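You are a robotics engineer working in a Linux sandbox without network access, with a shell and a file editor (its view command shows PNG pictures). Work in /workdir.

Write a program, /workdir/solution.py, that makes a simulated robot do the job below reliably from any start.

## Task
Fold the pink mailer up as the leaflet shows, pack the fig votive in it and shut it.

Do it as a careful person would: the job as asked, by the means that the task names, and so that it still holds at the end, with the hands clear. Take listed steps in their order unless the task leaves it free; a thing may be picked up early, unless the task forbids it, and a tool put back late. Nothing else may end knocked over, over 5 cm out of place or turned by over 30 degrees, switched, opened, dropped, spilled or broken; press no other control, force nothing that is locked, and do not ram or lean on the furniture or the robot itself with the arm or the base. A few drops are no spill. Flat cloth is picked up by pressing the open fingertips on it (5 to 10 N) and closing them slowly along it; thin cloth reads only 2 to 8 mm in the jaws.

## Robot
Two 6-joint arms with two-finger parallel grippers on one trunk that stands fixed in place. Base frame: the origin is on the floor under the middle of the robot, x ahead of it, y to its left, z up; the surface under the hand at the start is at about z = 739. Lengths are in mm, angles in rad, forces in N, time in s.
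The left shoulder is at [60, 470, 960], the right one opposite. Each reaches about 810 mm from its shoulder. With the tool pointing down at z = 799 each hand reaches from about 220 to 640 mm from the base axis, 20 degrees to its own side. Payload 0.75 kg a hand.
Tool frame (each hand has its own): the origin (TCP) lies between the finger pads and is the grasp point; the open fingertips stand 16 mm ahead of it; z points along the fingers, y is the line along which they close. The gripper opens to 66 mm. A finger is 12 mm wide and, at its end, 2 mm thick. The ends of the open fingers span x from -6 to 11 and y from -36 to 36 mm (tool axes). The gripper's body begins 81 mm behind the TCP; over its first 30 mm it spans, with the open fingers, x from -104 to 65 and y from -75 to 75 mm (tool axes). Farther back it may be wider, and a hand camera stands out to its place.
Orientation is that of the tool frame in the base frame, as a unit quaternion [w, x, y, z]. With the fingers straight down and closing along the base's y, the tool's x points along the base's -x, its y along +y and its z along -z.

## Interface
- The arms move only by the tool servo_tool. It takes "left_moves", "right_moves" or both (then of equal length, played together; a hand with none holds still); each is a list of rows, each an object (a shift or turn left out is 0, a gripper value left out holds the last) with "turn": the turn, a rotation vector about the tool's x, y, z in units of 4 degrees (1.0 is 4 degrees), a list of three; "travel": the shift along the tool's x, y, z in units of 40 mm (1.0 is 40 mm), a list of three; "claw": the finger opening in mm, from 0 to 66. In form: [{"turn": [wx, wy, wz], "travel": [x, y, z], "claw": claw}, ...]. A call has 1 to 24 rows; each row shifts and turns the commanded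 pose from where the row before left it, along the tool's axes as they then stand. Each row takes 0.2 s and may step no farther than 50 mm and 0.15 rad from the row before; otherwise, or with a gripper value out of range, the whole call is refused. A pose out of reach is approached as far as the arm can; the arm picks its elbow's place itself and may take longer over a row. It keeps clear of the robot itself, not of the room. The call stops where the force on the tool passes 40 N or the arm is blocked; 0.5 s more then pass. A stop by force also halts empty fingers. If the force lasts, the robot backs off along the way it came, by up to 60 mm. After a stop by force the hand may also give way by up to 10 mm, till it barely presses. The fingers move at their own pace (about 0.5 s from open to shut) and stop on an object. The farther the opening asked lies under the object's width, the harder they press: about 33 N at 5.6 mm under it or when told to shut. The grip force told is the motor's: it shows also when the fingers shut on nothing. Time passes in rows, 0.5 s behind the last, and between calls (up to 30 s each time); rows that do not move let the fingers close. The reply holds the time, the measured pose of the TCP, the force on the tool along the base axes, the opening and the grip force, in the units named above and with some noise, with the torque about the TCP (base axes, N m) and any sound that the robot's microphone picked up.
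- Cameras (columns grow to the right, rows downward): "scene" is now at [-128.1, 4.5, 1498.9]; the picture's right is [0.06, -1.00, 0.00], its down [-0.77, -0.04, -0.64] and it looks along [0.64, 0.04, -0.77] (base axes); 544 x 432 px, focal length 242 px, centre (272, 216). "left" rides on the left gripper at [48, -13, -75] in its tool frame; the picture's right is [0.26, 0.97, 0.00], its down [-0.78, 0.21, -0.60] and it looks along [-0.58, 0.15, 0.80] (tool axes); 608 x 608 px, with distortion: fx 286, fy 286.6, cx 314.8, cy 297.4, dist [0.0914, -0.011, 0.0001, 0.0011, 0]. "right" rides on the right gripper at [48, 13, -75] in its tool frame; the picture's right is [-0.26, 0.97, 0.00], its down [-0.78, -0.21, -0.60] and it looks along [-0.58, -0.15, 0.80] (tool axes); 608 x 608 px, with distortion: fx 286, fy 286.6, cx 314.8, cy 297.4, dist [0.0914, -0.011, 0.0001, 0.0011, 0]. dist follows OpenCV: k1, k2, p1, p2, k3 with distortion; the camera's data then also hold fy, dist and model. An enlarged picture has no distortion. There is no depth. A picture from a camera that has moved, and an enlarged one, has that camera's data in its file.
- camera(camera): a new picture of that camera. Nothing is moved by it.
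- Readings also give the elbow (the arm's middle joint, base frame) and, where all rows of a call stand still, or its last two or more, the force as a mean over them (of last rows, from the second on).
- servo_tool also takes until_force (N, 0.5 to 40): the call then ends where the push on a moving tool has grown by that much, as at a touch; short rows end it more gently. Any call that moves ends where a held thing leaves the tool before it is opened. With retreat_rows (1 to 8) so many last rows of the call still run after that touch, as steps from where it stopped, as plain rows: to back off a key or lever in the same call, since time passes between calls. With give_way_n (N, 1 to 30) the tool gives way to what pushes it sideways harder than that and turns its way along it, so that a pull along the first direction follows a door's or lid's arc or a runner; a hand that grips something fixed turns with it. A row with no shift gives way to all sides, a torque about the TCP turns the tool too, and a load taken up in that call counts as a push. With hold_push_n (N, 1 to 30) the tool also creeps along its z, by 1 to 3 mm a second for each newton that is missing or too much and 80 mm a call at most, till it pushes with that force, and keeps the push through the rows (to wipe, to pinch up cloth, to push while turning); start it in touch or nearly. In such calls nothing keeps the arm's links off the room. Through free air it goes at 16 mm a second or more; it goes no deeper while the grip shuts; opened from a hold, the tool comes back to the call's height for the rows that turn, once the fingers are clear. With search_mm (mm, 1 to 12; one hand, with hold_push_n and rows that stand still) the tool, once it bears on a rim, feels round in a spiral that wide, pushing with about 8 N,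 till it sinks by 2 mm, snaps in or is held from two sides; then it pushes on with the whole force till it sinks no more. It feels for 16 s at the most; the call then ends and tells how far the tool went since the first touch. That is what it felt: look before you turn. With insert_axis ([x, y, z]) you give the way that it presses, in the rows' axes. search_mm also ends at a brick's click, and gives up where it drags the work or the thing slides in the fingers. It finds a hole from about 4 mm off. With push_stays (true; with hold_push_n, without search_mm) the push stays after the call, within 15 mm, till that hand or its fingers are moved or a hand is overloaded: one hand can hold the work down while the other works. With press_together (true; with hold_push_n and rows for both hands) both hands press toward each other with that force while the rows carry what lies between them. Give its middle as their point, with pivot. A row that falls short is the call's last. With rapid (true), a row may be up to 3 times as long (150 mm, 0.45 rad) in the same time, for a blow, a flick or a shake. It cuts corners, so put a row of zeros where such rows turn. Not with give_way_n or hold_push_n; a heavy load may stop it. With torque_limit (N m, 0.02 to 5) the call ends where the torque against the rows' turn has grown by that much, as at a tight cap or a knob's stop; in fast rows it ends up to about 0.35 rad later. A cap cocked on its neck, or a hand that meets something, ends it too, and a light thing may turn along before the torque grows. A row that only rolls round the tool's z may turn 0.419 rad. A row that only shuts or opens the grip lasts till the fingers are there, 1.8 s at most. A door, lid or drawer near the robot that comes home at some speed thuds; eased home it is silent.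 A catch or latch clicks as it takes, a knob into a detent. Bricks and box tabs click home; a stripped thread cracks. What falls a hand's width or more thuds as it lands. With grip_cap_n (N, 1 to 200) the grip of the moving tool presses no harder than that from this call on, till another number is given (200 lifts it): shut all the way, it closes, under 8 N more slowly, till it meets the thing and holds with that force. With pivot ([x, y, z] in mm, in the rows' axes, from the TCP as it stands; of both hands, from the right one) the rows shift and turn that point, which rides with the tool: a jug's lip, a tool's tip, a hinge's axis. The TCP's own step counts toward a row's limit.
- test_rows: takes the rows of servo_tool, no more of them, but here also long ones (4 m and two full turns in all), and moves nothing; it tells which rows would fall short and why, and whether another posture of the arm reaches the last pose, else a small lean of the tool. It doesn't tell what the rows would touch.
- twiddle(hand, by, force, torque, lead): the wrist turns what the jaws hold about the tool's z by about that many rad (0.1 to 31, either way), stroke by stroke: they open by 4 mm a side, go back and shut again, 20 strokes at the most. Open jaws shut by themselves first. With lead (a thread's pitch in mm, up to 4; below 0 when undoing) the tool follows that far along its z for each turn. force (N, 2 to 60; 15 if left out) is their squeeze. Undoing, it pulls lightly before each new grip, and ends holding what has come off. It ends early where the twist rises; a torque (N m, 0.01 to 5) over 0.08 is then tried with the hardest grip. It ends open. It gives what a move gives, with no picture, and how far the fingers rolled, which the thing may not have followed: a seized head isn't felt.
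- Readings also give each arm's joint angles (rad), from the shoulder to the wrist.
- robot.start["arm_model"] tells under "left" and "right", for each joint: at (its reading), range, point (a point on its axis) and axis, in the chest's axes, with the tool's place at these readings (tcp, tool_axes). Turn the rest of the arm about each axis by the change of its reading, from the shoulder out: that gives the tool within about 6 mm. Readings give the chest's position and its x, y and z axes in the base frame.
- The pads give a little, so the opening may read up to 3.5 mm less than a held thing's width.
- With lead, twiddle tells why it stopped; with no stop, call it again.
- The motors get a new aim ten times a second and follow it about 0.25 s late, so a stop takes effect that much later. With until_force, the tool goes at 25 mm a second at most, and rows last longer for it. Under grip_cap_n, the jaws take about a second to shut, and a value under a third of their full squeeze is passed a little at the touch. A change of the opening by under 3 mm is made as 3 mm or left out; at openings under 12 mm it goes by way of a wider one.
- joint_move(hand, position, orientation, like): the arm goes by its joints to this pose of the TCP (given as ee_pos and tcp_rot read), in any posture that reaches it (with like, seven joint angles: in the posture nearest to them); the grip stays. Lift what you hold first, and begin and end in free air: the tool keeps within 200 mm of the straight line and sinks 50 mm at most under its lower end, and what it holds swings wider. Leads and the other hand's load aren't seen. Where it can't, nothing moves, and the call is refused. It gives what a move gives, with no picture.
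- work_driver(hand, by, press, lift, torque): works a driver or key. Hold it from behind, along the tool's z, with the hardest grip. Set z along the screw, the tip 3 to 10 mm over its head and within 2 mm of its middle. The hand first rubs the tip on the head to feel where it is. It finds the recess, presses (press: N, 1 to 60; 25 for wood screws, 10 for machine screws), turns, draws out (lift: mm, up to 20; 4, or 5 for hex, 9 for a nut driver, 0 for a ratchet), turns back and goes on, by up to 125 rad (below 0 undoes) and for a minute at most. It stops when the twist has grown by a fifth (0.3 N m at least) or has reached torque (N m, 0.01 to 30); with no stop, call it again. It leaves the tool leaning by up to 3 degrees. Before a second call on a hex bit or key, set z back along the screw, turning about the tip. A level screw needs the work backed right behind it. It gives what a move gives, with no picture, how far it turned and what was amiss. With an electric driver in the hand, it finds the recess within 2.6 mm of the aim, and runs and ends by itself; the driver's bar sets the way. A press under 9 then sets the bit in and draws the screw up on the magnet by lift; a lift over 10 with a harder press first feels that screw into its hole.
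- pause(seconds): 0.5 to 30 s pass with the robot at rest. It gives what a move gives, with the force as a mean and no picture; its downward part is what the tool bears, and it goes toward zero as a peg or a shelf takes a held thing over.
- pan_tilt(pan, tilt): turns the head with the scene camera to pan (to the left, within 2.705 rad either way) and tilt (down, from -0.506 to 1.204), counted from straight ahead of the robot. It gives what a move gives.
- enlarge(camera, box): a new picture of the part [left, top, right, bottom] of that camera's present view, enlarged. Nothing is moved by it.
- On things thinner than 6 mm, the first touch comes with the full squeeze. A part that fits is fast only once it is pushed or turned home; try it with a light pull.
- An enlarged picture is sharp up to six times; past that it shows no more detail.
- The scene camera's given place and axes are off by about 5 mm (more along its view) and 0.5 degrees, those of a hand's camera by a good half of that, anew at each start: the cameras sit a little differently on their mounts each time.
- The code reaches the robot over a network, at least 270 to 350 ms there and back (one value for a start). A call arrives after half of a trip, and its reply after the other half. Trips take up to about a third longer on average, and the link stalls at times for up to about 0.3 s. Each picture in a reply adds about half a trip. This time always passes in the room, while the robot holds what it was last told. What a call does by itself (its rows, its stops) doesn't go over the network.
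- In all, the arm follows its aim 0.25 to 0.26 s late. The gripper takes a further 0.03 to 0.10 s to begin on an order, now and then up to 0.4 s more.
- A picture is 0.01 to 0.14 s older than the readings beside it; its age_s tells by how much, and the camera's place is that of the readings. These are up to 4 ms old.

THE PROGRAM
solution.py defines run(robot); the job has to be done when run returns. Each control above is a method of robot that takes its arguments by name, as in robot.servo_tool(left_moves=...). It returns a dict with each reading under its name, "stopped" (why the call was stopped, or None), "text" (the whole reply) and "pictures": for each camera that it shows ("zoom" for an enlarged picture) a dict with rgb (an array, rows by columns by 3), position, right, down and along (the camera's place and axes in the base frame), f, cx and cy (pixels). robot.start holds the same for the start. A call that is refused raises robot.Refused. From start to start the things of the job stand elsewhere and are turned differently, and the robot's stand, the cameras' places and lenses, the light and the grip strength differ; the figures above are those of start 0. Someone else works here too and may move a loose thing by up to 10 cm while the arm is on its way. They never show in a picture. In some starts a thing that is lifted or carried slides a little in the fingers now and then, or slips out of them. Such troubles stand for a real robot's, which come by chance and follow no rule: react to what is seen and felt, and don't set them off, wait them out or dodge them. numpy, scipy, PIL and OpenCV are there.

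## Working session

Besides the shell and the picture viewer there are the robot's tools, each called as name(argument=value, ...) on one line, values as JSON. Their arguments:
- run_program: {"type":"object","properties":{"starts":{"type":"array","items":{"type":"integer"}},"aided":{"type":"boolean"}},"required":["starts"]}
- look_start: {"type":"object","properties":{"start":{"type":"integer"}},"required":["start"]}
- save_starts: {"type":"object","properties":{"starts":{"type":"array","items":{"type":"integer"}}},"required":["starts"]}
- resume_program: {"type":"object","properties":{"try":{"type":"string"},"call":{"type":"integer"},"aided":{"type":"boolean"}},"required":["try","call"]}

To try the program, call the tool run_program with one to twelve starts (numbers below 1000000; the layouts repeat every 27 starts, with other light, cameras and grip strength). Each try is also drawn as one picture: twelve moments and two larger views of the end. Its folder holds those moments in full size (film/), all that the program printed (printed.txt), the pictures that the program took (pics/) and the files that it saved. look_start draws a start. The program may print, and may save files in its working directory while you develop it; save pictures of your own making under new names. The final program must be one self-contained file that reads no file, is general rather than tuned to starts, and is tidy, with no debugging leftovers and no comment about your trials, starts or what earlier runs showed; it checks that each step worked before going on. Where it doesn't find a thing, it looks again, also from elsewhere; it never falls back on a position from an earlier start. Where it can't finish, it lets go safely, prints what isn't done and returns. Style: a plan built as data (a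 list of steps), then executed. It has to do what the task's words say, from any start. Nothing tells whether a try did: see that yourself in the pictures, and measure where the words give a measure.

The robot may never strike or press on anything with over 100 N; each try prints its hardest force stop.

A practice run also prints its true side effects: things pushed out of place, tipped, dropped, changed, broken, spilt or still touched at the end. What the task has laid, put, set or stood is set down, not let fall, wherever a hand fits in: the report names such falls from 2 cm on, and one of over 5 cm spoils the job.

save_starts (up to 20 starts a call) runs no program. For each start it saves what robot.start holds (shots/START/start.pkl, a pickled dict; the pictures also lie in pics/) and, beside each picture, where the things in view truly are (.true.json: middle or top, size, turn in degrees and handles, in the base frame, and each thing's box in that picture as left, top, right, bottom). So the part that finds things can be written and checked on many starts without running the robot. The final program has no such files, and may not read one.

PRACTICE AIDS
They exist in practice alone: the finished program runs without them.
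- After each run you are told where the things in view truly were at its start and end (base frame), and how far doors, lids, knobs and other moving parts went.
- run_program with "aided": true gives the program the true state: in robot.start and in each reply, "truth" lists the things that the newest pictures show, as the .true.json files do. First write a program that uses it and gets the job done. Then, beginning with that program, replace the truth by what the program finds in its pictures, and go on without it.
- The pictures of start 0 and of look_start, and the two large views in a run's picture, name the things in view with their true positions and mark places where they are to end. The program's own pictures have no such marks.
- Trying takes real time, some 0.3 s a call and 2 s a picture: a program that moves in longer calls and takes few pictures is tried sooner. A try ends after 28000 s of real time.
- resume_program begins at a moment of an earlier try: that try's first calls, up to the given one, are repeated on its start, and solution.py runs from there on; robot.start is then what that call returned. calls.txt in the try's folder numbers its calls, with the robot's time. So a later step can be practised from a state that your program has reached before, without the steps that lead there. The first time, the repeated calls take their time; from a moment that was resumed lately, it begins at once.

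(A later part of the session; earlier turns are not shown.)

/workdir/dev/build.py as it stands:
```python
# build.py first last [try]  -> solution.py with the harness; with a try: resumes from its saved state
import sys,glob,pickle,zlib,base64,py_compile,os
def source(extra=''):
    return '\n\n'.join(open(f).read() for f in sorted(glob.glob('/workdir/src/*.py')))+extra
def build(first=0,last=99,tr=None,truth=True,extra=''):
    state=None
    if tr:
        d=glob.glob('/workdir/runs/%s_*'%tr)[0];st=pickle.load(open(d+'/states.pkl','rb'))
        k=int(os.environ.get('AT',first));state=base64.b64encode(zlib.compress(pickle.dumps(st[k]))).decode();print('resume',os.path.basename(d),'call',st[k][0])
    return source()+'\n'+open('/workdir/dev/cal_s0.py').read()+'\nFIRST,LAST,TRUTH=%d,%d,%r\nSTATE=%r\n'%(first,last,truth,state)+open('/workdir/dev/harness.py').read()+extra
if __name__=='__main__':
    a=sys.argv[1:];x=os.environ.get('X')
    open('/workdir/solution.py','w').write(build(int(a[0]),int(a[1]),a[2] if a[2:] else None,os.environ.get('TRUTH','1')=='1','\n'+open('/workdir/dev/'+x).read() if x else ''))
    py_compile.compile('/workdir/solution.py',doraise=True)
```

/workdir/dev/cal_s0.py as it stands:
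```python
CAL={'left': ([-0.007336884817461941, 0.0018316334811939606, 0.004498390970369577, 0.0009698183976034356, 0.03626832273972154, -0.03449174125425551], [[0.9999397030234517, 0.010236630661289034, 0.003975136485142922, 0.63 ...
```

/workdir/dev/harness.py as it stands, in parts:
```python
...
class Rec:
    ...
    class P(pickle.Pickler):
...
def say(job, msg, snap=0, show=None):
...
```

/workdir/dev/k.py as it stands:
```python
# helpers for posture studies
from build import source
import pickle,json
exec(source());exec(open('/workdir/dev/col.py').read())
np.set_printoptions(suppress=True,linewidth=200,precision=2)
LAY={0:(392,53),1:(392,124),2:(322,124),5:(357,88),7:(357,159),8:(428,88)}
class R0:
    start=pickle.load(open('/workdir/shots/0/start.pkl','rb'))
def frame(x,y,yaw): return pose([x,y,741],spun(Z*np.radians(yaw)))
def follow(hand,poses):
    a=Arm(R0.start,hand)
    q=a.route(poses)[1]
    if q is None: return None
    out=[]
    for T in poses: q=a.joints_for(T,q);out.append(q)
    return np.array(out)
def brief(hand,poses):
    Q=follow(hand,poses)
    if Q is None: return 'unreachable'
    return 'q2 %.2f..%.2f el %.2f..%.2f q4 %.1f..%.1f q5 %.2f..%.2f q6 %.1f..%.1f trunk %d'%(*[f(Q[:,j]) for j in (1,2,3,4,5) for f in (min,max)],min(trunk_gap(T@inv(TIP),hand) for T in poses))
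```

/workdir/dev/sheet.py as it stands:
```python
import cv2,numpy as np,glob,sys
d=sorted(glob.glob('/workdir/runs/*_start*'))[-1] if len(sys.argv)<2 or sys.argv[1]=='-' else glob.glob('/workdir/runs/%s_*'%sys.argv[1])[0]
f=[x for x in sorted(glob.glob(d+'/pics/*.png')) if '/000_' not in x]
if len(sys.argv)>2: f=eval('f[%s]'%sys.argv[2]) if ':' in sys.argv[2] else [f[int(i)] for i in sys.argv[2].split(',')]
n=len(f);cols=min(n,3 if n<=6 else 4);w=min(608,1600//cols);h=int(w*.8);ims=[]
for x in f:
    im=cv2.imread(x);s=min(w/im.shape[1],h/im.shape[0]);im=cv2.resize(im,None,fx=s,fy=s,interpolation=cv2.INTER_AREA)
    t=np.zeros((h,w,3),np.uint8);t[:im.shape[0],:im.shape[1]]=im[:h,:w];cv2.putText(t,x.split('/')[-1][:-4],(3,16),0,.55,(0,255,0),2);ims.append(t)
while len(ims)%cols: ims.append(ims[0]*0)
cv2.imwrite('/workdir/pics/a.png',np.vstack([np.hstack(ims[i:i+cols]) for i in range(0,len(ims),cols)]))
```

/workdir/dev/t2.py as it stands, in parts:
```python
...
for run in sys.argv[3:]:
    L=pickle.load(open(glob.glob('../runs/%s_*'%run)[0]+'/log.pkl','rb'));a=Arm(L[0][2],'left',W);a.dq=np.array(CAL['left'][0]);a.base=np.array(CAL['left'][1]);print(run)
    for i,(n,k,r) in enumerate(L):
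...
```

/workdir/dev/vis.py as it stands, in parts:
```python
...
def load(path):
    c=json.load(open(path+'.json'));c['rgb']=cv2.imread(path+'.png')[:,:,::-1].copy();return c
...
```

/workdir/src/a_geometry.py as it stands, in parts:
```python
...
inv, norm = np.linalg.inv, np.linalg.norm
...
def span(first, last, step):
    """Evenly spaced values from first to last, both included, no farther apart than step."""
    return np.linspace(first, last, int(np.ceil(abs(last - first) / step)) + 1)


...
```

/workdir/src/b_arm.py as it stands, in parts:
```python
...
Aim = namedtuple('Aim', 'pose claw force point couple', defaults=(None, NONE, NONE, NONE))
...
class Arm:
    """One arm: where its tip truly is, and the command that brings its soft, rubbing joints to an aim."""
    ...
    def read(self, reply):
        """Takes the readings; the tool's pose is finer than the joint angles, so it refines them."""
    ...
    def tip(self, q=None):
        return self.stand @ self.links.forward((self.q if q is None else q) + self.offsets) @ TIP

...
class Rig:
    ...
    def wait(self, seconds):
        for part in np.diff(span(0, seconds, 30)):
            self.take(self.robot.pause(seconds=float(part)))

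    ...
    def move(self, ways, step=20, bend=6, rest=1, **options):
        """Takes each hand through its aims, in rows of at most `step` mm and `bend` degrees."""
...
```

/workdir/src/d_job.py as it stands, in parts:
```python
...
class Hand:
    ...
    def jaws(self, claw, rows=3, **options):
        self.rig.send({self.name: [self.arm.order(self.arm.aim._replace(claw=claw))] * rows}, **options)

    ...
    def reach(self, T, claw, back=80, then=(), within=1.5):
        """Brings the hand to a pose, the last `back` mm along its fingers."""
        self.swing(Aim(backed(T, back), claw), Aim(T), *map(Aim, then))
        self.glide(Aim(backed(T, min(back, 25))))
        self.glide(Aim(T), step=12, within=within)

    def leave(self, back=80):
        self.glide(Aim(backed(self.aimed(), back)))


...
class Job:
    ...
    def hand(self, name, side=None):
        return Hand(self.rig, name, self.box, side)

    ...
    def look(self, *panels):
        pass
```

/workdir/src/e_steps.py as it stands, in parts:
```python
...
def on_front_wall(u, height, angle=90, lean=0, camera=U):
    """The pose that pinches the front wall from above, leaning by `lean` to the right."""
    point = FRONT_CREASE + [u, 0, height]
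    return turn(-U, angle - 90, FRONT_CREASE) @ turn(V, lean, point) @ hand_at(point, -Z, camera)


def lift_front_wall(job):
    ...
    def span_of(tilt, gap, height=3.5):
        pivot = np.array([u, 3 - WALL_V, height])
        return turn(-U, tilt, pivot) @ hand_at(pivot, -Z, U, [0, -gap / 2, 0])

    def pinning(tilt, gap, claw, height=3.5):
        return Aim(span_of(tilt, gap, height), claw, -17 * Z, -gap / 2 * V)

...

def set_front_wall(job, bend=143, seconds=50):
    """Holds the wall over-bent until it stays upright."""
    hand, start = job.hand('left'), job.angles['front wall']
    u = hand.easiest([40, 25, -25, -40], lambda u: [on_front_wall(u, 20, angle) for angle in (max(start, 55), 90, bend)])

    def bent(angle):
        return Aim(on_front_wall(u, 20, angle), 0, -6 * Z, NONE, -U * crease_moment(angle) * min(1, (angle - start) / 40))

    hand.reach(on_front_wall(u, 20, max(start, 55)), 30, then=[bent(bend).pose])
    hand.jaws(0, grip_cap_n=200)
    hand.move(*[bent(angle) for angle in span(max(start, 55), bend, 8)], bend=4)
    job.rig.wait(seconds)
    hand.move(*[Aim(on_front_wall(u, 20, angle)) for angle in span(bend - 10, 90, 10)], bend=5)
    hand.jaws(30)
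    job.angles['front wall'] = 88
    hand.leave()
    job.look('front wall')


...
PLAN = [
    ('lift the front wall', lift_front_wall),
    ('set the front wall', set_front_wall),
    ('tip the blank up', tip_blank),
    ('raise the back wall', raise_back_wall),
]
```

```bash
cd /workdir/dev; cat > tl.py <<'EOF'
# tl.py run hand first last : per-call tip log in the frame of the box at the first call
import sys,glob
exec(open('/workdir/dev/k.py').read());exec(open('/workdir/dev/cal_s0.py').read())
L=pickle.load(open(glob.glob('/workdir/runs/%s_*'%sys.argv[1])[0]+'/log.pkl','rb'));h=sys.argv[2]
a=Arm(R0.start,h);a.offsets,a.stand=np.array(CAL[h][0]),np.array(CAL[h][1]);B=None
for i,(n,k,r) in enumerate(L):
    if not int(sys.argv[3])<=i<=int(sys.argv[4]) or h+'_ee_pos' not in r: continue
    T={t['name'][12:]:t for t in r.get('truth',[]) if t['name'].startswith('pink')}
    if B is None: B=frame(*T['']['centre'][:2],T['']['yaw'])
    a.read(r);P=inv(B)@a.tip()
    print(i,n[:5],len(k.get(h+'_moves',[])),P[:3,3].round(1),'z',P[:3,2].round(2),'F',(B[:3,:3].T@a.force).round(),'g',a.gap,a.grip,(inv(B)@np.r_[T['']['centre'],1])[:2].round() if '' in T else '',[T[p.replace('_',' ')]['now'] if p.replace('_',' ') in T else None for p in sys.argv[5:]])
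EOF
python3 tl.py 034 left 9 31 front_wall; python3 tl.py 035 left 13 31 front_wall
```

```text
9 servo 3 [-23.3 -85.6   3.2] z [ 0.    0.01 -1.  ] F [15. -4.  7.] g 59.8 8.8 [-0.  0.] [1.9]
10 servo 22 [-24.4 -74.4  25.6] z [-0.   -0.75 -0.66] F [-19.  -0.  26.] g 55.6 8.5 [0. 1.] [50.3]
11 servo 3 [-24.5 -79.5  20.6] z [ 0.   -0.57 -0.82] F [ 2. -1. 11.] g 55.6 8.8 [0. 1.] [36.3]
12 servo 3 [-24.3 -82.5  22.4] z [ 0.   -0.57 -0.82] F [ 9. -1. 10.] g 64.4 0.2 [0. 1.] [22.2]
13 servo 8 [-25.  -89.1   3.1] z [ 0. -0. -1.] F [-9.  1. 20.] g 65.5 0.1 [0. 1.] [20.1]
14 servo 6 [-25.3 -82.5   3. ] z [ 0. -0. -1.] F [12. -6.  8.] g 52.9 9.3 [0. 1.] [20.1]
15 servo 22 [-24.  -71.9  23.3] z [ 0.   -0.75 -0.66] F [-19.   0.  28.] g 51.7 10.0 [-1.  2.] [69.5]
16 servo 3 [-24.4 -76.8  19. ] z [ 0.   -0.57 -0.82] F [ 3. -1. 11.] g 51.3 9.1 [-1.  2.] [55.6]
17 servo 4 [-24.4 -82.1  22.4] z [ 0.01 -0.57 -0.82] F [ 6. -1.  9.] g 64.9 0.0 [-1.  2.] [34.1]
18 servo 8 [-24.3 -88.5   2.8] z [ 0.  0. -1.] F [-7.  2. 19.] g 66.0 0.0 [-1.  2.] [32.0]
19 servo 7 [-24.7 -77.    4.1] z [ 0.   -0.03 -1.  ] F [10. -4.  7.] g 41.1 4.7 [-1.  1.] [42.8]
20 servo 3 [-24.8 -72.6   3.9] z [ 0.   -0.03 -1.  ] F [-2. -1.  1.] g 33.2 3.1 [-1.  1.] [53.4]
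21 servo 1 [-24.7 -72.4   4. ] z [ 0.   -0.03 -1.  ] F [10. -4.  2.] g 33.2 2.9 [-1.  1.] [53.5]
22 servo 4 [-25.4 -68.4   3.8] z [ 0.   -0.03 -1.  ] F [12. -4.  2.] g 24.5 3.5 [-1.  0.] [63.4]
23 servo 4 [-25.7 -65.    3.6] z [ 0.   -0.04 -1.  ] F [-3.  1.  0.] g 17.0 4.3 [-1.  0.] [71.3]
24 servo 1 [-25.8 -64.9   3.6] z [ 0.   -0.04 -1.  ] F [ 6. -2. -1.] g 17.0 3.8 [-1.  0.] [71.3]
25 servo 3 [-27.  -62.1   3.7] z [-0.01 -0.04 -1.  ] F [ 4. -1.  0.] g 10.0 2.2 [-3. -1.] [78.6]
26 servo 1 [-27.7 -61.    3.5] z [-0.01 -0.04 -1.  ] F [ 8. -3.  1.] g 8.7 2.1 [-3. -1.] [79.9]
27 servo 4 [-27.5 -59.8   3.5] z [-0.01 -0.04 -1.  ] F [ 8. -5.  1.] g 3.4 6.6 [-3. -3.] [85.4]
28 servo 7 [-22.2 -55.3  12.9] z [ 0.   -0.03 -1.  ] F [ 2. -1. -4.] g 3.4 6.4 [1. 2.] [81.5]
29 servo 5 [-18.8 -72.4  20. ] z [ 0.02 -0.04 -1.  ] F [-10.   3.   1.] g 33.8 0.1 [3. 7.] [47.3]
30 servo 6 [-20.  -69.9  99.8] z [ 0.02 -0.04 -1.  ] F [ 0. -0. -4.] g 33.8 0.1 [2. 8.] [46.1]
13 servo 3 [-26.9 -81.5  20.5] z [ 0.   -0.57 -0.82] F [ 4. -2. 10.] g 55.6 9.6 [-0.  0.] [37.2]
14 servo 3 [-26.6 -84.2  22.4] z [ 0.01 -0.57 -0.82] F [ 8. -1.  8.] g 64.3 0.0 [-0.  0.] [22.7]
15 servo 8 [-26.9 -90.8   2.9] z [ 0.   -0.01 -1.  ] F [-9.  1. 20.] g 65.5 0.0 [-0.  0.] [20.7]
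16 servo 6 [-27.2 -84.2   3.3] z [ 0. -0. -1.] F [ 7. -5.  8.] g 52.7 9.7 [-0.  0.] [20.9]
17 servo 22 [-26.5 -73.9  23.1] z [ 0.   -0.75 -0.66] F [-19.  -1.  28.] g 51.5 9.3 [-1.  1.] [69.7]
18 servo 3 [-26.3 -78.   19.2] z [ 0.   -0.58 -0.82] F [ 6. -2. 10.] g 51.3 9.0 [-1.  1.] [56.5]
19 servo 4 [-26.6 -83.7  22.5] z [ 0.   -0.57 -0.82] F [ 2. -3.  9.] g 64.6 0.0 [-1.  1.] [34.3]
20 servo 8 [-25.8 -89.8   4.1] z [-0.   -0.03 -1.  ] F [ 6. -2.  6.] g 66.0 0.1 [-1.  1.] [32.9]
```

```bash
cd /workdir; python3 - <<'EOF'
s=open('src/e_steps.py').read()
i=s.index('    def pinning(');j=s.index('def set_front_wall')
s=s[:i]+'''    def pinning(tilt, gap, claw, press=16):
        return Aim(span_of(tilt, gap), claw, -press * Z, -gap / 2 * V)

    def stroke(gap):
        hand.move(*[pinning(tilt, gap, 0) for tilt in span(0, 48, 6)], bend=2.5)
        job.rig.wait(4)
        hand.move(pinning(36, gap, 0, 12), rest=0)
        hand.move(pinning(36, 66, 66, 7), step=3)
        hand.move(*[pinning(tilt, 66, 66, 7) for tilt in span(30, 0, 6)], bend=4)

    hand.reach(span_of(-2, 66, 10), 66, then=[span_of(50, 57)], within=1)
    hand.move(Aim(span_of(-2, 66, 4.5)), pinning(-2, 66, 66), step=3)
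    hand.jaws(0, rows=4, grip_cap_n=10)
    hand.move(*[pinning(tilt, 60, 0) for tilt in (-1.6, -1.2, -0.5)], rest=0)
    stroke(57)
    hand.move(pinning(0, 66, 66), pinning(0, 52, 0), step=3, rest=3)
    stroke(52)
    for gap in (44, 36, 28, 20, 12, 4):
        hand.move(pinning(2, gap, gap - 3 if gap > 5 else 0, 13), step=2, grip_cap_n=20 if gap > 30 else 200)
    hand.move(*[pinning(tilt, 4, 0, 5) for tilt in [*span(5, 42, 8), *span(34, 0, 8)]], bend=4)
    hand.move(pinning(0, 40, 40, 5), step=4)
    job.angles['front wall'] = 68
    hand.leave()
    job.look('front wall')


'''+s[j:]
s=s.replace("max(start, 55)","start")
open('src/e_steps.py','w').write(s)
EOF
cd dev; python3 build.py 0 3
```

```text
(no output)
```

run_program(starts=[0], aided=true)

```text
start 0: the program ran to its end; ended at 278 s after 91 calls; force stops 0; side effects: none; picture: runs/036_start0/film.png
truly, at the start (base frame, mm): pink mailer middle [392.0, 53.0, 742.0], turned -45.0 degrees; fig votive middle [608.0, -151.0, 768.0], turned 139.0 degrees; pink mailer inside top [395.0, 56.0, 744.0], turned -45.0 degrees; pink mailer left back ear middle [375.0, 191.0, 743.0], turned to -0.0 degrees (shut 90.0, open 0.0); pink mailer left lid wing middle [444.0, 244.0, 743.0], turned to 0.0 degrees (shut 90.0, open 0.0); pink mailer left outer wall middle [309.0, 137.0, 742.0], turned to -0.0 degrees (shut 90.0, open 0.0); pink mailer left wall top middle [286.0, 160.0, 742.0], turned to -0.0 degrees (shut 90.0, open 0.0); pink mailer back wall middle [453.0, 114.0, 743.0], turned to 0.2 degrees (shut 90.0, open 0.0); pink mailer left inner wall middle [263.0, 183.0, 742.0], turned to -0.0 degrees (shut 90.0, open 0.0); grey silicone mat middle [482.0, 125.0, 741.0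], turned -135.0 degrees; pink mailer lid middle [513.0, 174.0, 743.0], turned to 0.1 degrees (shut 90.0, open 0.0); pink mailer right front ear middle [410.0, -84.0, 742.0], turned to 0.0 degrees (shut 90.0, open 0.0); pink mailer front wall middle [332.0, -7.0, 742.0], turned to 0.0 degrees (shut 90.0, open 0.0); pink mailer left front ear middle [255.0, 71.0, 742.0], turned to 0.0 degrees (shut 90.0, open 0.0); pink mailer tuck flap middle [570.0, 231.0, 744.0], turned to -0.0 degrees (shut 90.0, open 0.0); pink mailer right outer wall middle [476.0, -30.0, 742.0], turned to -0.0 degrees (shut 90.0, open 0.0)
truly, at the end (base frame, mm): pink mailer middle [400.0, 57.0, 743.0], turned -106.0 degrees; fig votive middle [618.0, -162.0, 768.0], turned 132.0 degrees; pink mailer inside top [404.0, 56.0, 744.0], turned -106.0 degrees; pink mailer front wall middle [343.0, 73.0, 771.0], turned to 84.5 degrees (shut 90.0, open 0.0); pink mailer right front ear middle [315.0, -33.0, 770.0], turned to 3.3 degrees (shut 90.0, open 0.0); pink mailer right outer wall middle [368.0, -57.0, 743.0], turned to 0.7 degrees (shut 90.0, open 0.0); pink mailer left front ear middle [373.0, 179.0, 771.0], turned to -1.0 degrees (shut 90.0, open 0.0); pink mailer right wall top middle [359.0, -88.0, 743.0], turned to 0.4 degrees (shut 90.0, open 0.0); pink mailer right back ear middle [452.0, -72.0, 743.0], turned to 1.3 degrees (shut 90.0, open 0.0); pink mailer back wall middle [483.0, 34.0, 743.0], turned to -0.3 degrees (shut 90.0, open 0.0); pink mailer right inner wall middle [351.0, -119.0, 744.0], turned to 0.2 degrees (shut 90.0, open 0.0); pink mailer left outer wall middle [433.0, 171.0, 743.0], turned to 0.1 degrees (shut 90.0, open 0.0); grey silicone mat middle [482.0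, 124.0, 741.0], turned -135.0 degrees; rose votive middle [543.0, -206.0, 767.0], turned 119.0 degrees; pink mailer right lid wing middle [538.0, -85.0, 743.0], turned to 1.4 degrees (shut 90.0, open 0.0); pink mailer left wall top middle [442.0, 202.0, 743.0], turned to 1.0 degrees (shut 90.0, open 0.0)
truly, parts that move: pink mailer left back ear turns from 90 (shut) to 0 (open) degrees: -0 at the start, -0 to 1 on the way, 0.9 at the end; pink mailer left lid wing turns from 90 (shut) to 0 (open) degrees: 0 at the start, 0 to 0 on the way, 0 at the end; pink mailer left outer wall turns from 90 (shut) to 0 (open) degrees: -0 at the start, -0 to 0.9 on the way, 0.1 at the end; pink mailer left wall top turns from 90 (shut) to 0 (open) degrees: -0 at the start, -0 to 1.2 on the way, 1 at the end; pink mailer back wall turns from 90 (shut) to 0 (open) degrees: 0.2 at the start, -0.3 to 2 on the way, -0.3 at the end; pink mailer left inner wall turns from 90 (shut) to 0 (open) degrees: -0 at the start, -0 to -0 on the way, -0 at the end; pink mailer lid turns from 90 (shut) to 0 (open) degrees: 0.1 at the start, -0 to 0.5 on the way, 0.5 at the end; pink mailer right front ear turns from 90 (shut) to 0 (open) degrees: 0 at the start, -10.9 to 3.3 on the way, 3.3 at the end
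== 0 lift the front wall (call 2, t=4)
   [28 stop: row 4 (left hand): the held thing left the tool; the commanded p]
look box 0,6,0 0/0 f=57 
== 1 set the front wall (call 36, t=86)
look box 0,0,0 0/0 f=84 Lfe=-1 Rfe=-1 
== 2 tip the blank up (call 52, t=163)
tipped box -6,-4,38 5/8 f=54 |l 22,-66,63 e0,-1,1 r0,0,0 F-1,0,-6 g3 
== 3 raise the back wall (call 65, t=187)
there box -4,-3,41 5/8 |l 24,-65,66 e2,0,4 r0,0,0 F0,2,-5 g3 |r 47,175,128 e0,0,-2 r0,0,0 F6,-7,4 g60 
taken box -3,-3,41 5/8 |l 25,-65,67 e3,0,5 r1,0,0 F2,1,-4 g3 |r 46,176,129 e-1,1,-2 r0,0,0 F6,-4,2 g0 
wall 12 lid 12 box -11,11,21 2/4 f=67 |l 15,-50,42 e-7,12,1 r1,0,0 F-6,-7,2 g2 |r 25,106,123 e-22,-52,-15 r0,-2,6 F-8,6,-6 g0 
wall 25 lid 12 box -15,20,9 2/3 f=72 |l 11,-40,28 e-11,20,5 r2,-1,1 F-5,-7,2 g2 |r 17,67,107 e-30,-79,-22 r-1,-3,8 F-2,2,2 g0 
wall 38 lid 10 box -16,22,4 2/2 f=82 Rbe=2 Rlidw=2 Ro=2 |l 9,-37,22 e-13,21,3 r2,-1,1 F-7,-10,5 g2 |r 19,64,93 e-28,-78,-21 r-2,-3,8 F-1,2,2 g0 
wall 50 lid 8 box -15,22,3 2/2 f=88 |l 10,-35,22 e-12,22,2 r2,-1,1 F-6,-10,6 g2 |r 19,57,89 e-28,-76,-21 r-2,-2,8 F-2,2,1 g0 
wall 70 lid 4 box -15,22,3 2/2 |l 10,-35,22 e-12,22,2 r2,-1,1 F-3,-7,6 g2 |r 26,26,104 e-21,-72,-25 r-3,-3,7 F-5,5,-7 g0 
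wall 90 lid 0 box -15,22,3 2/2 |l 10,-35,22 e-12,22,2 r2,-1,1 F-6,-9,4 g2 |r 32,-10,105 e-15,-67,-30 r-4,-5,7 F-8,3,-7 g0 
wall 100 lid -10 box -16,23,1 2/1 f=84 Ro=1 |l 8,-35,21 e-14,23,1 r1,-1,1 F6,7,-4 g2 |r 32,-31,104 e-15,-78,-30 r-4,-5,8 F-7,3,-8 g0 
wall 110 lid -21 box -17,23,2 2/1 f=79 |l 8,-36,21 e-14,23,2 r2,-1,2 F6,7,-4 g2 |r 32,-43,102 e-15,-80,-29 r-5,-5,8 F-7,3,-5 g0 
wall 120 lid -31 box -17,23,2 2/1 f=75 |l 7,-37,20 e-15,24,1 r1,-1,1 F6,6,-5 g2 |r 33,-57,91 e-14,-85,-36 r-6,-6,9 F-3,1,2 g0 
wall 130 lid -42 box -18,23,3 2/1 f=72 |l 7,-38,22 e-15,23,3 r1,-1,2 F5,6,-4 g2 |r 36,-66,80 e-11,-87,-41 r-6,-7,9 F-2,2,2 g0 
wall 140 lid -52 box -18,23,3 2/1 |l 7,-38,22 e-15,23,3 r1,-1,2 F5,4,-6 g2 |r 39,-76,68 e-8,-90,-45 r-7,-8,9 F-3,1,2 g0 
bent box -18,23,3 2/1 |l 7,-38,22 e-15,23,3 r1,-1,2 F5,4,-6 g2 |r 39,-76,68 e-8,-90,-45 r-7,-8,9 F-3,1,2 g0 
held box -16,25,10 2/2 f=70 |l 9,-37,30 e-13,25,11 r2,-1,2 F0,1,-1 g2 |r 42,-79,62 e-5,-92,-52 r-7,-8,9 F0,0,0 g0 
free box -1,4,3 -1/2 f=89 Rfe=3 |l 22,-53,22 e0,3,2 r1,0,-1 F-5,-5,3 g2 |r 47,93,122 e0,1,-3 r0,0,0 F6,-4,3 g50 
look box -1,4,1 -1/0 f=84 Rfe=3 Rbe=1 Rlidw=1
```

```bash
cd /workdir/dev; python3 sheet.py 036; python3 tl.py 036 left 56 66 front_wall back_wall lid right_outer_wall; python3 tl.py 036 left 26 52 front_wall | cut -c1-130
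```

```text
56 servo 2 [ 24.3 -56.3  19.6] z [ 0.13 -0.   -0.99] F [-11.   4.   2.] g 29.8 0.0 [-0.  0.] [84.5, 0.3, None, 0.0]
57 servo 2 [ 22.1 -58.1  18.2] z [ 0.12 -0.   -0.99] F [12. -3. -3.] g 29.8 0.1 [-0.  0.] [84.5, 0.3, None, 0.0]
58 servo 2 [ 22.3 -56.8  19.3] z [ 0.12 -0.   -0.99] F [ 8. -3. -5.] g 29.8 0.1 [-0.  0.] [84.5, 0.3, None, 0.0]
59 servo 3 [ 22.  -56.   20.2] z [ 0.12  0.   -0.99] F [ 5. -1.  0.] g 1.9 32.9 [-0.  1.] [88.8, 0.4, None, 0.0]
60 servo 24 [ -8.7 -68.8  61.7] z [ 0.32  0.36 -0.88] F [10. -5. -4.] g 1.9 32.9 [ 1. -1.] [54.5, 0.3, None, 0.0]
61 servo 15 [-44.4 -47.8  60.6] z [ 0.46  0.13 -0.88] F [ 6. -2. -5.] g 2.4 32.8 [-5.  8.] [55.3, 0.3, None, 0.0]
62 servo 2 [-45.6 -48.5  61.8] z [ 0.46  0.12 -0.88] F [ 6. -2. -5.] g 2.7 33.1 [-6.  6.] [55.0, 0.3, None, 0.0]
63 servo 2 [-46.9 -51.5  60.4] z [ 0.46  0.13 -0.88] F [-7.  4.  1.] g 2.7 32.9 [-7.  4.] [54.7, 0.3, None, 0.0]
64 servo 2 [-46.1 -52.3  63. ] z [ 0.46  0.13 -0.88] F [-1.  1. -6.] g 2.7 32.9 [-6.  4.] [54.2, 0.3, None, 0.0]
66 servo 0 [-45.7 -52.9  63.7] z [ 0.47  0.13 -0.87] F [-1.  1. -5.] g 2.7 33.3 [-6.  3.] [54.1, 0.3, None, 0.0]
26 servo 3 [-22.9 -73.5   3.9] z [ 0.   -0.04 -1.  ] F [11. -4.  4.] g 33.0 1.4 [0. 0.] [54.0]
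27 servo 4 [-22.8 -68.6   3.9] z [ 0.   -0.04 -1.  ] F [14. -4.  6.] g 23.6 1.7 [0. 0.] [64.3]
28 servo 4 [-23.1 -64.9   3.9] z [ 0.   -0.04 -1.  ] F [-2.  1. -0.] g 16.7 3.2 [0. 0.] [71.8]
29 servo 1 [-23.6 -64.2   3.6] z [ 0.   -0.04 -1.  ] F [ 7. -2. -1.] g 16.7 2.2 [-1.  1.] [71.9]
30 servo 3 [-23.5 -59.8   3.6] z [ 0.   -0.04 -1.  ] F [ 9. -2. -1.] g 7.0 1.4 [-1. -1.] [82.3]
31 servo 4 [-23.4 -56.7   3.8] z [ 0.   -0.04 -1.  ] F [ 8. -3.  0.] g 1.9 32.8 [-1.  1.] [90.0]
32 servo 24 [-19.9 -55.5   9.4] z [ 0.01 -0.07 -1.  ] F [-10.   2.   2.] g 1.9 33.2 [2. 2.] [90.5]
33 servo 2 [-19.9 -55.6   9.3] z [ 0.01 -0.   -1.  ] F [-10.   3.   2.] g 1.9 33.0 [2. 2.] [87.2]
34 servo 6 [-18.9 -74.3   9.5] z [ 0.01 -0.   -1.  ] F [-10.   3.   2.] g 40.1 0.4 [2. 6.] [57.1]
35 servo 5 [-17.1 -74.9  95.2] z [ 0.02 -0.   -1.  ] F [ 3. -1. -4.] g 40.0 0.1 [2. 6.] [57.0]
37 servo 1 [-16.8 -75.2  96.3] z [ 0.02 -0.   -1.  ] F [ 1.  0. -3.] g 29.9 0.0 [2. 6.] [57.0]
38 joint 0 [ -38.3 -106.    81.8] z [-0.01  0.54 -0.84] F [-12.   7.   0.] g 29.9 0.0 [2. 6.] [57.0]
39 servo 4 [-37.8 -75.2  35.4] z [-0.01  0.54 -0.84] F [ 1. -1.  3.] g 29.9 0.1 [2. 6.] [57.0]
40 servo 4 [-37.8 -60.6  16.7] z [-0.01  0.55 -0.84] F [ 2. -2.  3.] g 29.9 0.0 [2. 6.] [57.0]
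41 servo 2 [-37.9 -59.9  14.9] z [-0.02  0.55 -0.83] F [-10.   5.   2.] g 29.9 0.0 [2. 6.] [57.0]
42 servo 2 [-38.6 -60.6  13.6] z [-0.02  0.55 -0.84] F [11. -6. -4.] g 29.9 0.1 [2. 6.] [57.0]
43 servo 2 [-38.3 -60.6  15.8] z [-0.02  0.55 -0.84] F [ 1. -0. -4.] g 29.9 0.0 [2. 6.] [57.0]
44 servo 3 [-37.  -61.   17.9] z [-0.01  0.54 -0.84] F [12. -6.  1.] g 1.9 33.0 [3. 6.] [56.6]
45 servo 24 [-38.3 -36.9  13.5] z [ 0.01 -0.8  -0.61] F [-6. -3. 10.] g 2.2 32.5 [2. 8.] [138.7]
46 servo 1 [-38.1 -36.8  13.3] z [ 0.01 -0.8  -0.6 ] F [-6. -3.  9.] g 2.0 32.5 [2. 8.] [139.6]
47 pause 0 [-38.  -36.2  12.8] z [ 0.01 -0.8  -0.6 ] F [-2. -1. 10.] g 1.9 32.9 [2. 8.] [141.5]
48 pause 0 [-37.7 -36.1  12.8] z [ 0.01 -0.8  -0.6 ] F [-1. -2.  9.] g 1.9 33.0 [2. 8.] [141.6]
49 servo 13 [-37.1 -51.3  20.2] z [-0.  0. -1.] F [-9.  2.  2.] g 1.9 33.7 [2. 6.] [89.4]
50 servo 3 [-36.2 -51.5  20.5] z [-0.  0. -1.] F [-9.  2.  1.] g 29.8 0.0 [2. 6.] [84.5]
51 servo 5 [-37.8 -50.5 100.1] z [-0.01  0.01 -1.  ] F [ 1. -1. -3.] g 29.8 0.0 [2. 6.] [84.5]
```

View /workdir/pics/a.png

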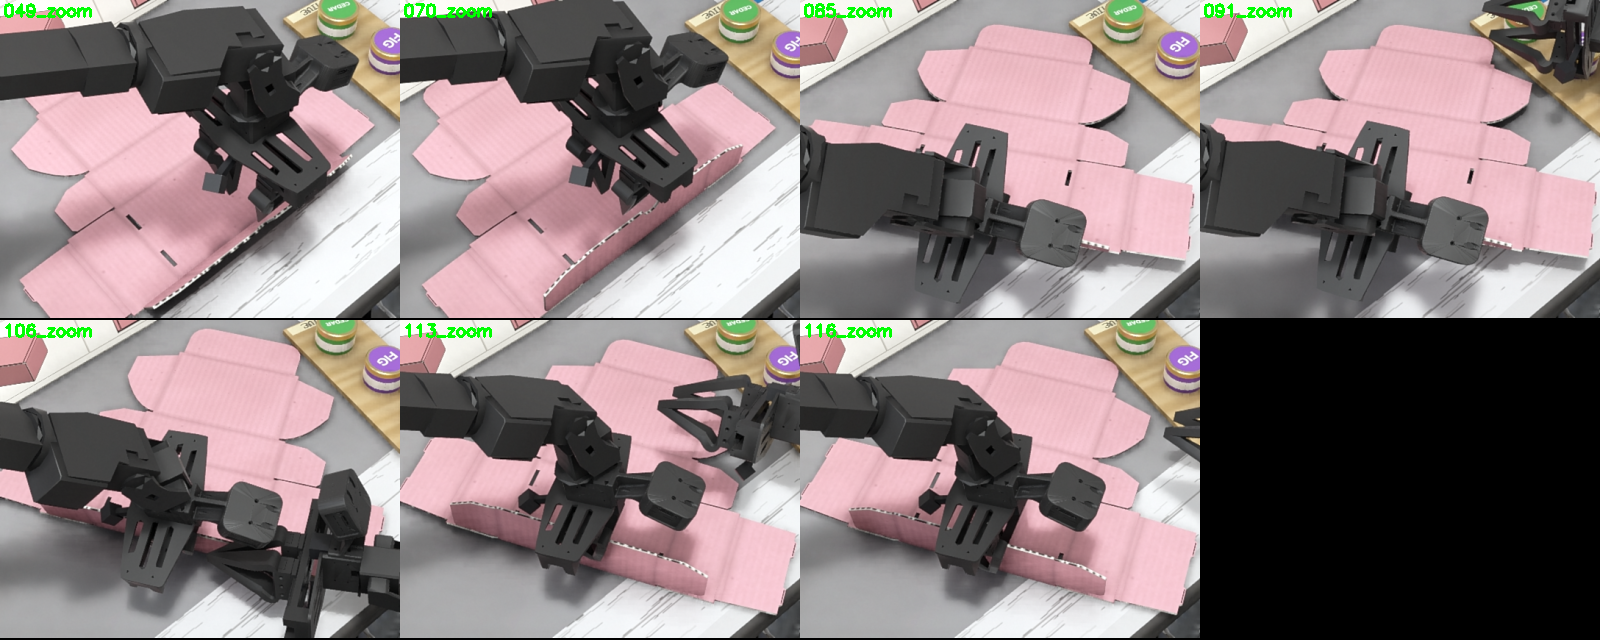

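```bash
cd /workdir/dev; cat > x2.py <<'EOF'
def rev(job):
    h=job.hand('left');g=lambda a,r=18:on_front_wall(25,r,a)
    h.reach(g(85),30,then=[g(35)])
    for low in (70,55,38):
        h.jaws(0,grip_cap_n=200)
        for a in span(85,low,8)[1:]:
            h.move(Aim(g(a)),bend=3);say(job,'  hand %d'%a)
        h.move(Aim(g(low),66),rest=3);say(job,'opened at %d'%low)
        job.rig.wait(5);say(job,'   5s')
        h.move(Aim(g((low+85)/2+3),66),rest=3);say(job,'   hand up')
        h.move(Aim(g(85),66),rest=3);say(job,'   hand 85')
    h.leave();job.look()
PLAN[2]=('rev',rev)
EOF
X=x2.py python3 build.py 2 2 036
```

```text
resume 036_start0 call 52
```

resume_program(try="036_start0", call=52, aided=true)

```text
start 0: the program ran to its end; ended at 164 s after 0 calls; force stops 0; side effects: none; picture: runs/037_start0/film.png
truly, at the start (base frame, mm): pink mailer middle [392.0, 53.0, 742.0], turned -45.0 degrees; fig votive middle [608.0, -151.0, 768.0], turned 139.0 degrees; pink mailer inside top [395.0, 56.0, 744.0], turned -45.0 degrees; pink mailer left back ear middle [375.0, 191.0, 743.0], turned to -0.0 degrees (shut 90.0, open 0.0); pink mailer left lid wing middle [444.0, 244.0, 743.0], turned to 0.0 degrees (shut 90.0, open 0.0); pink mailer left outer wall middle [309.0, 137.0, 742.0], turned to -0.0 degrees (shut 90.0, open 0.0); pink mailer left wall top middle [286.0, 160.0, 742.0], turned to -0.0 degrees (shut 90.0, open 0.0); pink mailer back wall middle [453.0, 114.0, 743.0], turned to 0.2 degrees (shut 90.0, open 0.0); pink mailer left inner wall middle [263.0, 183.0, 742.0], turned to -0.0 degrees (shut 90.0, open 0.0); grey silicone mat middle [482.0, 125.0, 741.0], turned -135.0 degrees; pink mailer lid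 middle [513.0, 174.0, 743.0], turned to 0.1 degrees (shut 90.0, open 0.0); pink mailer right front ear middle [410.0, -84.0, 742.0], turned to 0.0 degrees (shut 90.0, open 0.0); pink mailer front wall middle [332.0, -7.0, 742.0], turned to 0.0 degrees (shut 90.0, open 0.0); pink mailer left front ear middle [255.0, 71.0, 742.0], turned to 0.0 degrees (shut 90.0, open 0.0); pink mailer tuck flap middle [570.0, 231.0, 744.0], turned to -0.0 degrees (shut 90.0, open 0.0); pink mailer right outer wall middle [476.0, -30.0, 742.0], turned to -0.0 degrees (shut 90.0, open 0.0)
truly, at the end (base frame, mm): pink mailer middle [396.0, 57.0, 742.0], turned -45.0 degrees; fig votive middle [608.0, -151.0, 768.0], turned 139.0 degrees; pink mailer inside top [399.0, 60.0, 744.0], turned -45.0 degrees; pink mailer front wall middle [354.0, 15.0, 771.0], turned to 84.5 degrees (shut 90.0, open 0.0); pink mailer left front ear middle [276.0, 92.0, 770.0], turned to -1.1 degrees (shut 90.0, open 0.0); pink mailer left outer wall middle [313.0, 140.0, 742.0], turned to 0.2 degrees (shut 90.0, open 0.0); pink mailer right front ear middle [432.0, -63.0, 770.0], turned to -1.1 degrees (shut 90.0, open 0.0); pink mailer left wall top middle [290.0, 164.0, 743.0], turned to -0.0 degrees (shut 90.0, open 0.0); pink mailer back wall middle [457.0, 118.0, 743.0], turned to 0.3 degrees (shut 90.0, open 0.0); pink mailer left inner wall middle [267.0, 186.0, 743.0], turned to -0.0 degrees (shut 90.0, open 0.0); pink mailer left back ear middle [379.0, 194.0, 743.0], turned to 1.0 degrees (shut 90.0, open 0.0); pink mailer right outer wall middle [480.0, -27.0, 742.0], turned to 0.0 degrees (shut 90.0, open 0.0); grey silicone mat middle [482.0, 125.0, 741.0], turned -135.0 degrees; pink mailer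 right wall top middle [503.0, -50.0, 742.0], turned to -0.0 degrees (shut 90.0, open 0.0); pink mailer right back ear middle [534.0, 39.0, 743.0], turned to 0.0 degrees (shut 90.0, open 0.0); pink mailer right inner wall middle [526.0, -73.0, 742.0], turned to -0.0 degrees (shut 90.0, open 0.0)
truly, parts that move: pink mailer left back ear turns from 90 (shut) to 0 (open) degrees: -0 at the start, -0 to 1 on the way, 1 at the end; pink mailer left lid wing turns from 90 (shut) to 0 (open) degrees: 0 at the start, 0 to 0 on the way, 0 at the end; pink mailer left outer wall turns from 90 (shut) to 0 (open) degrees: -0 at the start, -0 to 0.9 on the way, 0.2 at the end; pink mailer left wall top turns from 90 (shut) to 0 (open) degrees: -0 at the start, -0 to -0 on the way, -0 at the end; pink mailer back wall turns from 90 (shut) to 0 (open) degrees: 0.2 at the start, 0.2 to 2 on the way, 0.3 at the end; pink mailer left inner wall turns from 90 (shut) to 0 (open) degrees: -0 at the start, -0 to -0 on the way, -0 at the end; pink mailer lid turns from 90 (shut) to 0 (open) degrees: 0.1 at the start, 0.1 to 0.1 on the way, 0.1 at the end; pink mailer right front ear turns from 90 (shut) to 0 (open) degrees: 0 at the start, -10.9 to 0 on the way, -1.1 at the end
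== 2 rev (call 52, t=163)
FAILED the left hand cannot reach its work ['rev:742', 'reach:448', 'swing:437']
```

```bash
cd /workdir/dev; sed -i 's/on_front_wall(25,r,a)/on_front_wall(55,r,a,lean=8)/; s/(70,55,38)/(70,55,42)/; s/g(35)/g(42)/' x2.py; X=x2.py python3 dry2.py 2 2 0; X=x2.py python3 build.py 2 2 036
```

```text
start 0 [392.  53.] 73 calls 160 s
    rev: l cmd trunk -7; l trunk -7
resume 036_start0 call 52
```

```bash
cd /workdir/dev; sed -i 's/on_front_wall(55,r,a,lean=8)/on_front_wall(35,r,a,lean=8)/' x2.py; X=x2.py python3 dry2.py 2 2 0; X=x2.py python3 build.py 2 2 036
```

```text
start 0 [392.  53.] 73 calls 160 s
    rev: l cmd trunk 6; l trunk 6
resume 036_start0 call 52
```

resume_program(try="036_start0", call=52, aided=true)

```text
start 0: the program ran to its end; ended at 231 s after 32 calls; force stops 0; side effects: none; picture: runs/038_start0/film.png
truly, at the start (base frame, mm): pink mailer middle [392.0, 53.0, 742.0], turned -45.0 degrees; fig votive middle [608.0, -151.0, 768.0], turned 139.0 degrees; pink mailer inside top [395.0, 56.0, 744.0], turned -45.0 degrees; pink mailer left back ear middle [375.0, 191.0, 743.0], turned to -0.0 degrees (shut 90.0, open 0.0); pink mailer left lid wing middle [444.0, 244.0, 743.0], turned to 0.0 degrees (shut 90.0, open 0.0); pink mailer left outer wall middle [309.0, 137.0, 742.0], turned to -0.0 degrees (shut 90.0, open 0.0); pink mailer left wall top middle [286.0, 160.0, 742.0], turned to -0.0 degrees (shut 90.0, open 0.0); pink mailer back wall middle [453.0, 114.0, 743.0], turned to 0.2 degrees (shut 90.0, open 0.0); pink mailer left inner wall middle [263.0, 183.0, 742.0], turned to -0.0 degrees (shut 90.0, open 0.0); grey silicone mat middle [482.0, 125.0, 741.0], turned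 -135.0 degrees; pink mailer lid middle [513.0, 174.0, 743.0], turned to 0.1 degrees (shut 90.0, open 0.0); pink mailer right front ear middle [410.0, -84.0, 742.0], turned to 0.0 degrees (shut 90.0, open 0.0); pink mailer front wall middle [332.0, -7.0, 742.0], turned to 0.0 degrees (shut 90.0, open 0.0); pink mailer left front ear middle [255.0, 71.0, 742.0], turned to 0.0 degrees (shut 90.0, open 0.0); pink mailer tuck flap middle [570.0, 231.0, 744.0], turned to -0.0 degrees (shut 90.0, open 0.0); pink mailer right outer wall middle [476.0, -30.0, 742.0], turned to -0.0 degrees (shut 90.0, open 0.0)
truly, at the end (base frame, mm): pink mailer middle [394.0, 57.0, 742.0], turned -45.0 degrees; fig votive middle [608.0, -151.0, 768.0], turned 139.0 degrees; pink mailer inside top [396.0, 60.0, 744.0], turned -45.0 degrees; pink mailer front wall middle [346.0, 9.0, 769.0], turned to 67.8 degrees (shut 90.0, open 0.0); pink mailer left front ear middle [268.0, 87.0, 768.0], turned to -1.1 degrees (shut 90.0, open 0.0); pink mailer left outer wall middle [310.0, 140.0, 742.0], turned to 0.1 degrees (shut 90.0, open 0.0); pink mailer left wall top middle [287.0, 164.0, 742.0], turned to -0.0 degrees (shut 90.0, open 0.0); pink mailer right front ear middle [424.0, -69.0, 768.0], turned to -1.1 degrees (shut 90.0, open 0.0); pink mailer left inner wall middle [264.0, 186.0, 742.0], turned to -0.0 degrees (shut 90.0, open 0.0); pink mailer back wall middle [455.0, 118.0, 743.0], turned to 0.1 degrees (shut 90.0, open 0.0); pink mailer left back ear middle [376.0, 195.0, 743.0], turned to 0.9 degrees (shut 90.0, open 0.0); pink mailer right outer wall middle [477.0, -26.0, 742.0], turned to 0.2 degrees (shut 90.0, open 0.0); grey silicone mat middle [482.0, 124.0, 741.0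], turned -135.0 degrees; pink mailer right wall top middle [500.0, -50.0, 743.0], turned to -0.0 degrees (shut 90.0, open 0.0); pink mailer right back ear middle [531.0, 39.0, 743.0], turned to 0.2 degrees (shut 90.0, open 0.0); pink mailer right inner wall middle [523.0, -72.0, 743.0], turned to -0.0 degrees (shut 90.0, open 0.0)
truly, parts that move: pink mailer left back ear turns from 90 (shut) to 0 (open) degrees: -0 at the start, -0 to 1 on the way, 0.9 at the end; pink mailer left lid wing turns from 90 (shut) to 0 (open) degrees: 0 at the start, 0 to 0 on the way, 0 at the end; pink mailer left outer wall turns from 90 (shut) to 0 (open) degrees: -0 at the start, -0 to 0.2 on the way, 0.1 at the end; pink mailer left wall top turns from 90 (shut) to 0 (open) degrees: -0 at the start, -0 to -0 on the way, -0 at the end; pink mailer back wall turns from 90 (shut) to 0 (open) degrees: 0.2 at the start, -0 to 0.4 on the way, 0.1 at the end; pink mailer left inner wall turns from 90 (shut) to 0 (open) degrees: -0 at the start, -0 to -0 on the way, -0 at the end; pink mailer lid turns from 90 (shut) to 0 (open) degrees: 0.1 at the start, 0.1 to 0.1 on the way, 0.1 at the end; pink mailer right front ear turns from 90 (shut) to 0 (open) degrees: 0 at the start, -1.1 to 0 on the way, -1.1 at the end
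== 2 rev (call 52, t=163)
  hand 77 box 1,0,1 0/0 f=77 |l -35,-61,19 e0,0,0 r0,0,0 F-6,4,0 g2 
  hand 70 box 1,0,0 0/0 f=70 |l -35,-63,19 e0,-1,0 r0,0,0 F-8,5,2 g2 
opened at 70 box 1,0,0 0/0 |l -35,-64,19 e0,-1,0 r0,0,0 F-7,4,2 g66 
   5s box 1,0,0 0/0 |l -34,-64,19 e1,-1,0 r0,0,0 F-5,3,2 g66 
   hand up box 1,0,0 0/0 |l -34,-60,21 e1,-1,1 r0,0,0 F10,-3,-4 g66 
   hand 85 box 1,0,0 0/0 |l -34,-59,21 e1,0,2 r0,0,0 F9,-3,-3 g66 
  hand 77 box 0,0,0 0/0 f=77 |l -34,-61,21 e1,-1,2 r0,0,0 F-6,3,3 g2 
  hand 70 box 0,0,0 0/0 f=70 |l -34,-64,20 e1,-1,2 r0,0,0 F-9,3,3 g2 
  hand 62 box 1,-1,0 0/0 f=62 |l -34,-67,19 e1,-2,2 r0,0,0 F-8,5,3 g2 
  hand 55 box 0,-1,0 0/0 f=55 |l -35,-69,18 e0,-3,2 r0,0,0 F-9,5,3 g2 
opened at 55 box 0,-1,0 0/0 f=68 |l -35,-65,21 e0,2,5 r1,0,-1 F-9,5,10 g65 
   5s box 0,-1,0 0/0 |l -34,-65,21 e1,2,5 r1,0,-1 F-7,3,9 g65 
   hand up box 0,-1,0 0/0 |l -35,-62,20 e0,0,1 r0,0,0 F9,-5,-5 g66 
   hand 85 box 0,-1,0 0/0 |l -35,-58,19 e0,0,0 r0,0,0 F7,-1,-4 g66 
  hand 77 box -2,1,1 0/0 f=77 |l -35,-60,20 e0,0,1 r0,0,0 F-5,3,1 g2 
  hand 70 box -2,1,0 0/0 f=71 |l -36,-62,19 e-1,0,1 r0,0,0 F-8,4,3 g2 
  hand 63 box -2,-1,0 0/0 f=63 |l -35,-66,18 e0,-1,1 r0,0,0 F-9,4,3 g2 
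  hand 56 box -1,-2,0 0/0 f=56 |l -35,-69,17 e0,-3,1 r0,0,0 F-10,6,4 g2 
  hand 49 box -1,-1,0 0/0 f=50 |l -35,-71,16 e0,-2,1 r0,0,0 F-8,5,3 g2 
  hand 42 box -2,-2,5 0/5 f=47 |l -35,-72,14 e0,-3,1 r0,0,0 F-9,5,4 g2 
opened at 42 box -1,-1,0 0/0 f=68 |l -32,-65,27 e3,5,13 r1,0,0 F-8,6,15 g63 
   5s box -1,-1,0 0/0 |l -31,-65,26 e4,5,13 r1,0,0 F-7,6,16 g63 
   hand up box -1,-1,0 0/0 |l -35,-65,19 e0,-1,1 r0,0,0 F9,-6,-4 g66 
   hand 85 box -1,-1,0 0/0 |l -34,-58,20 e1,0,1 r0,0,0 F8,-3,-3 g66 
look box -1,-1,0 0/0 f=68 Lfe=-1 Rfe=-1
```

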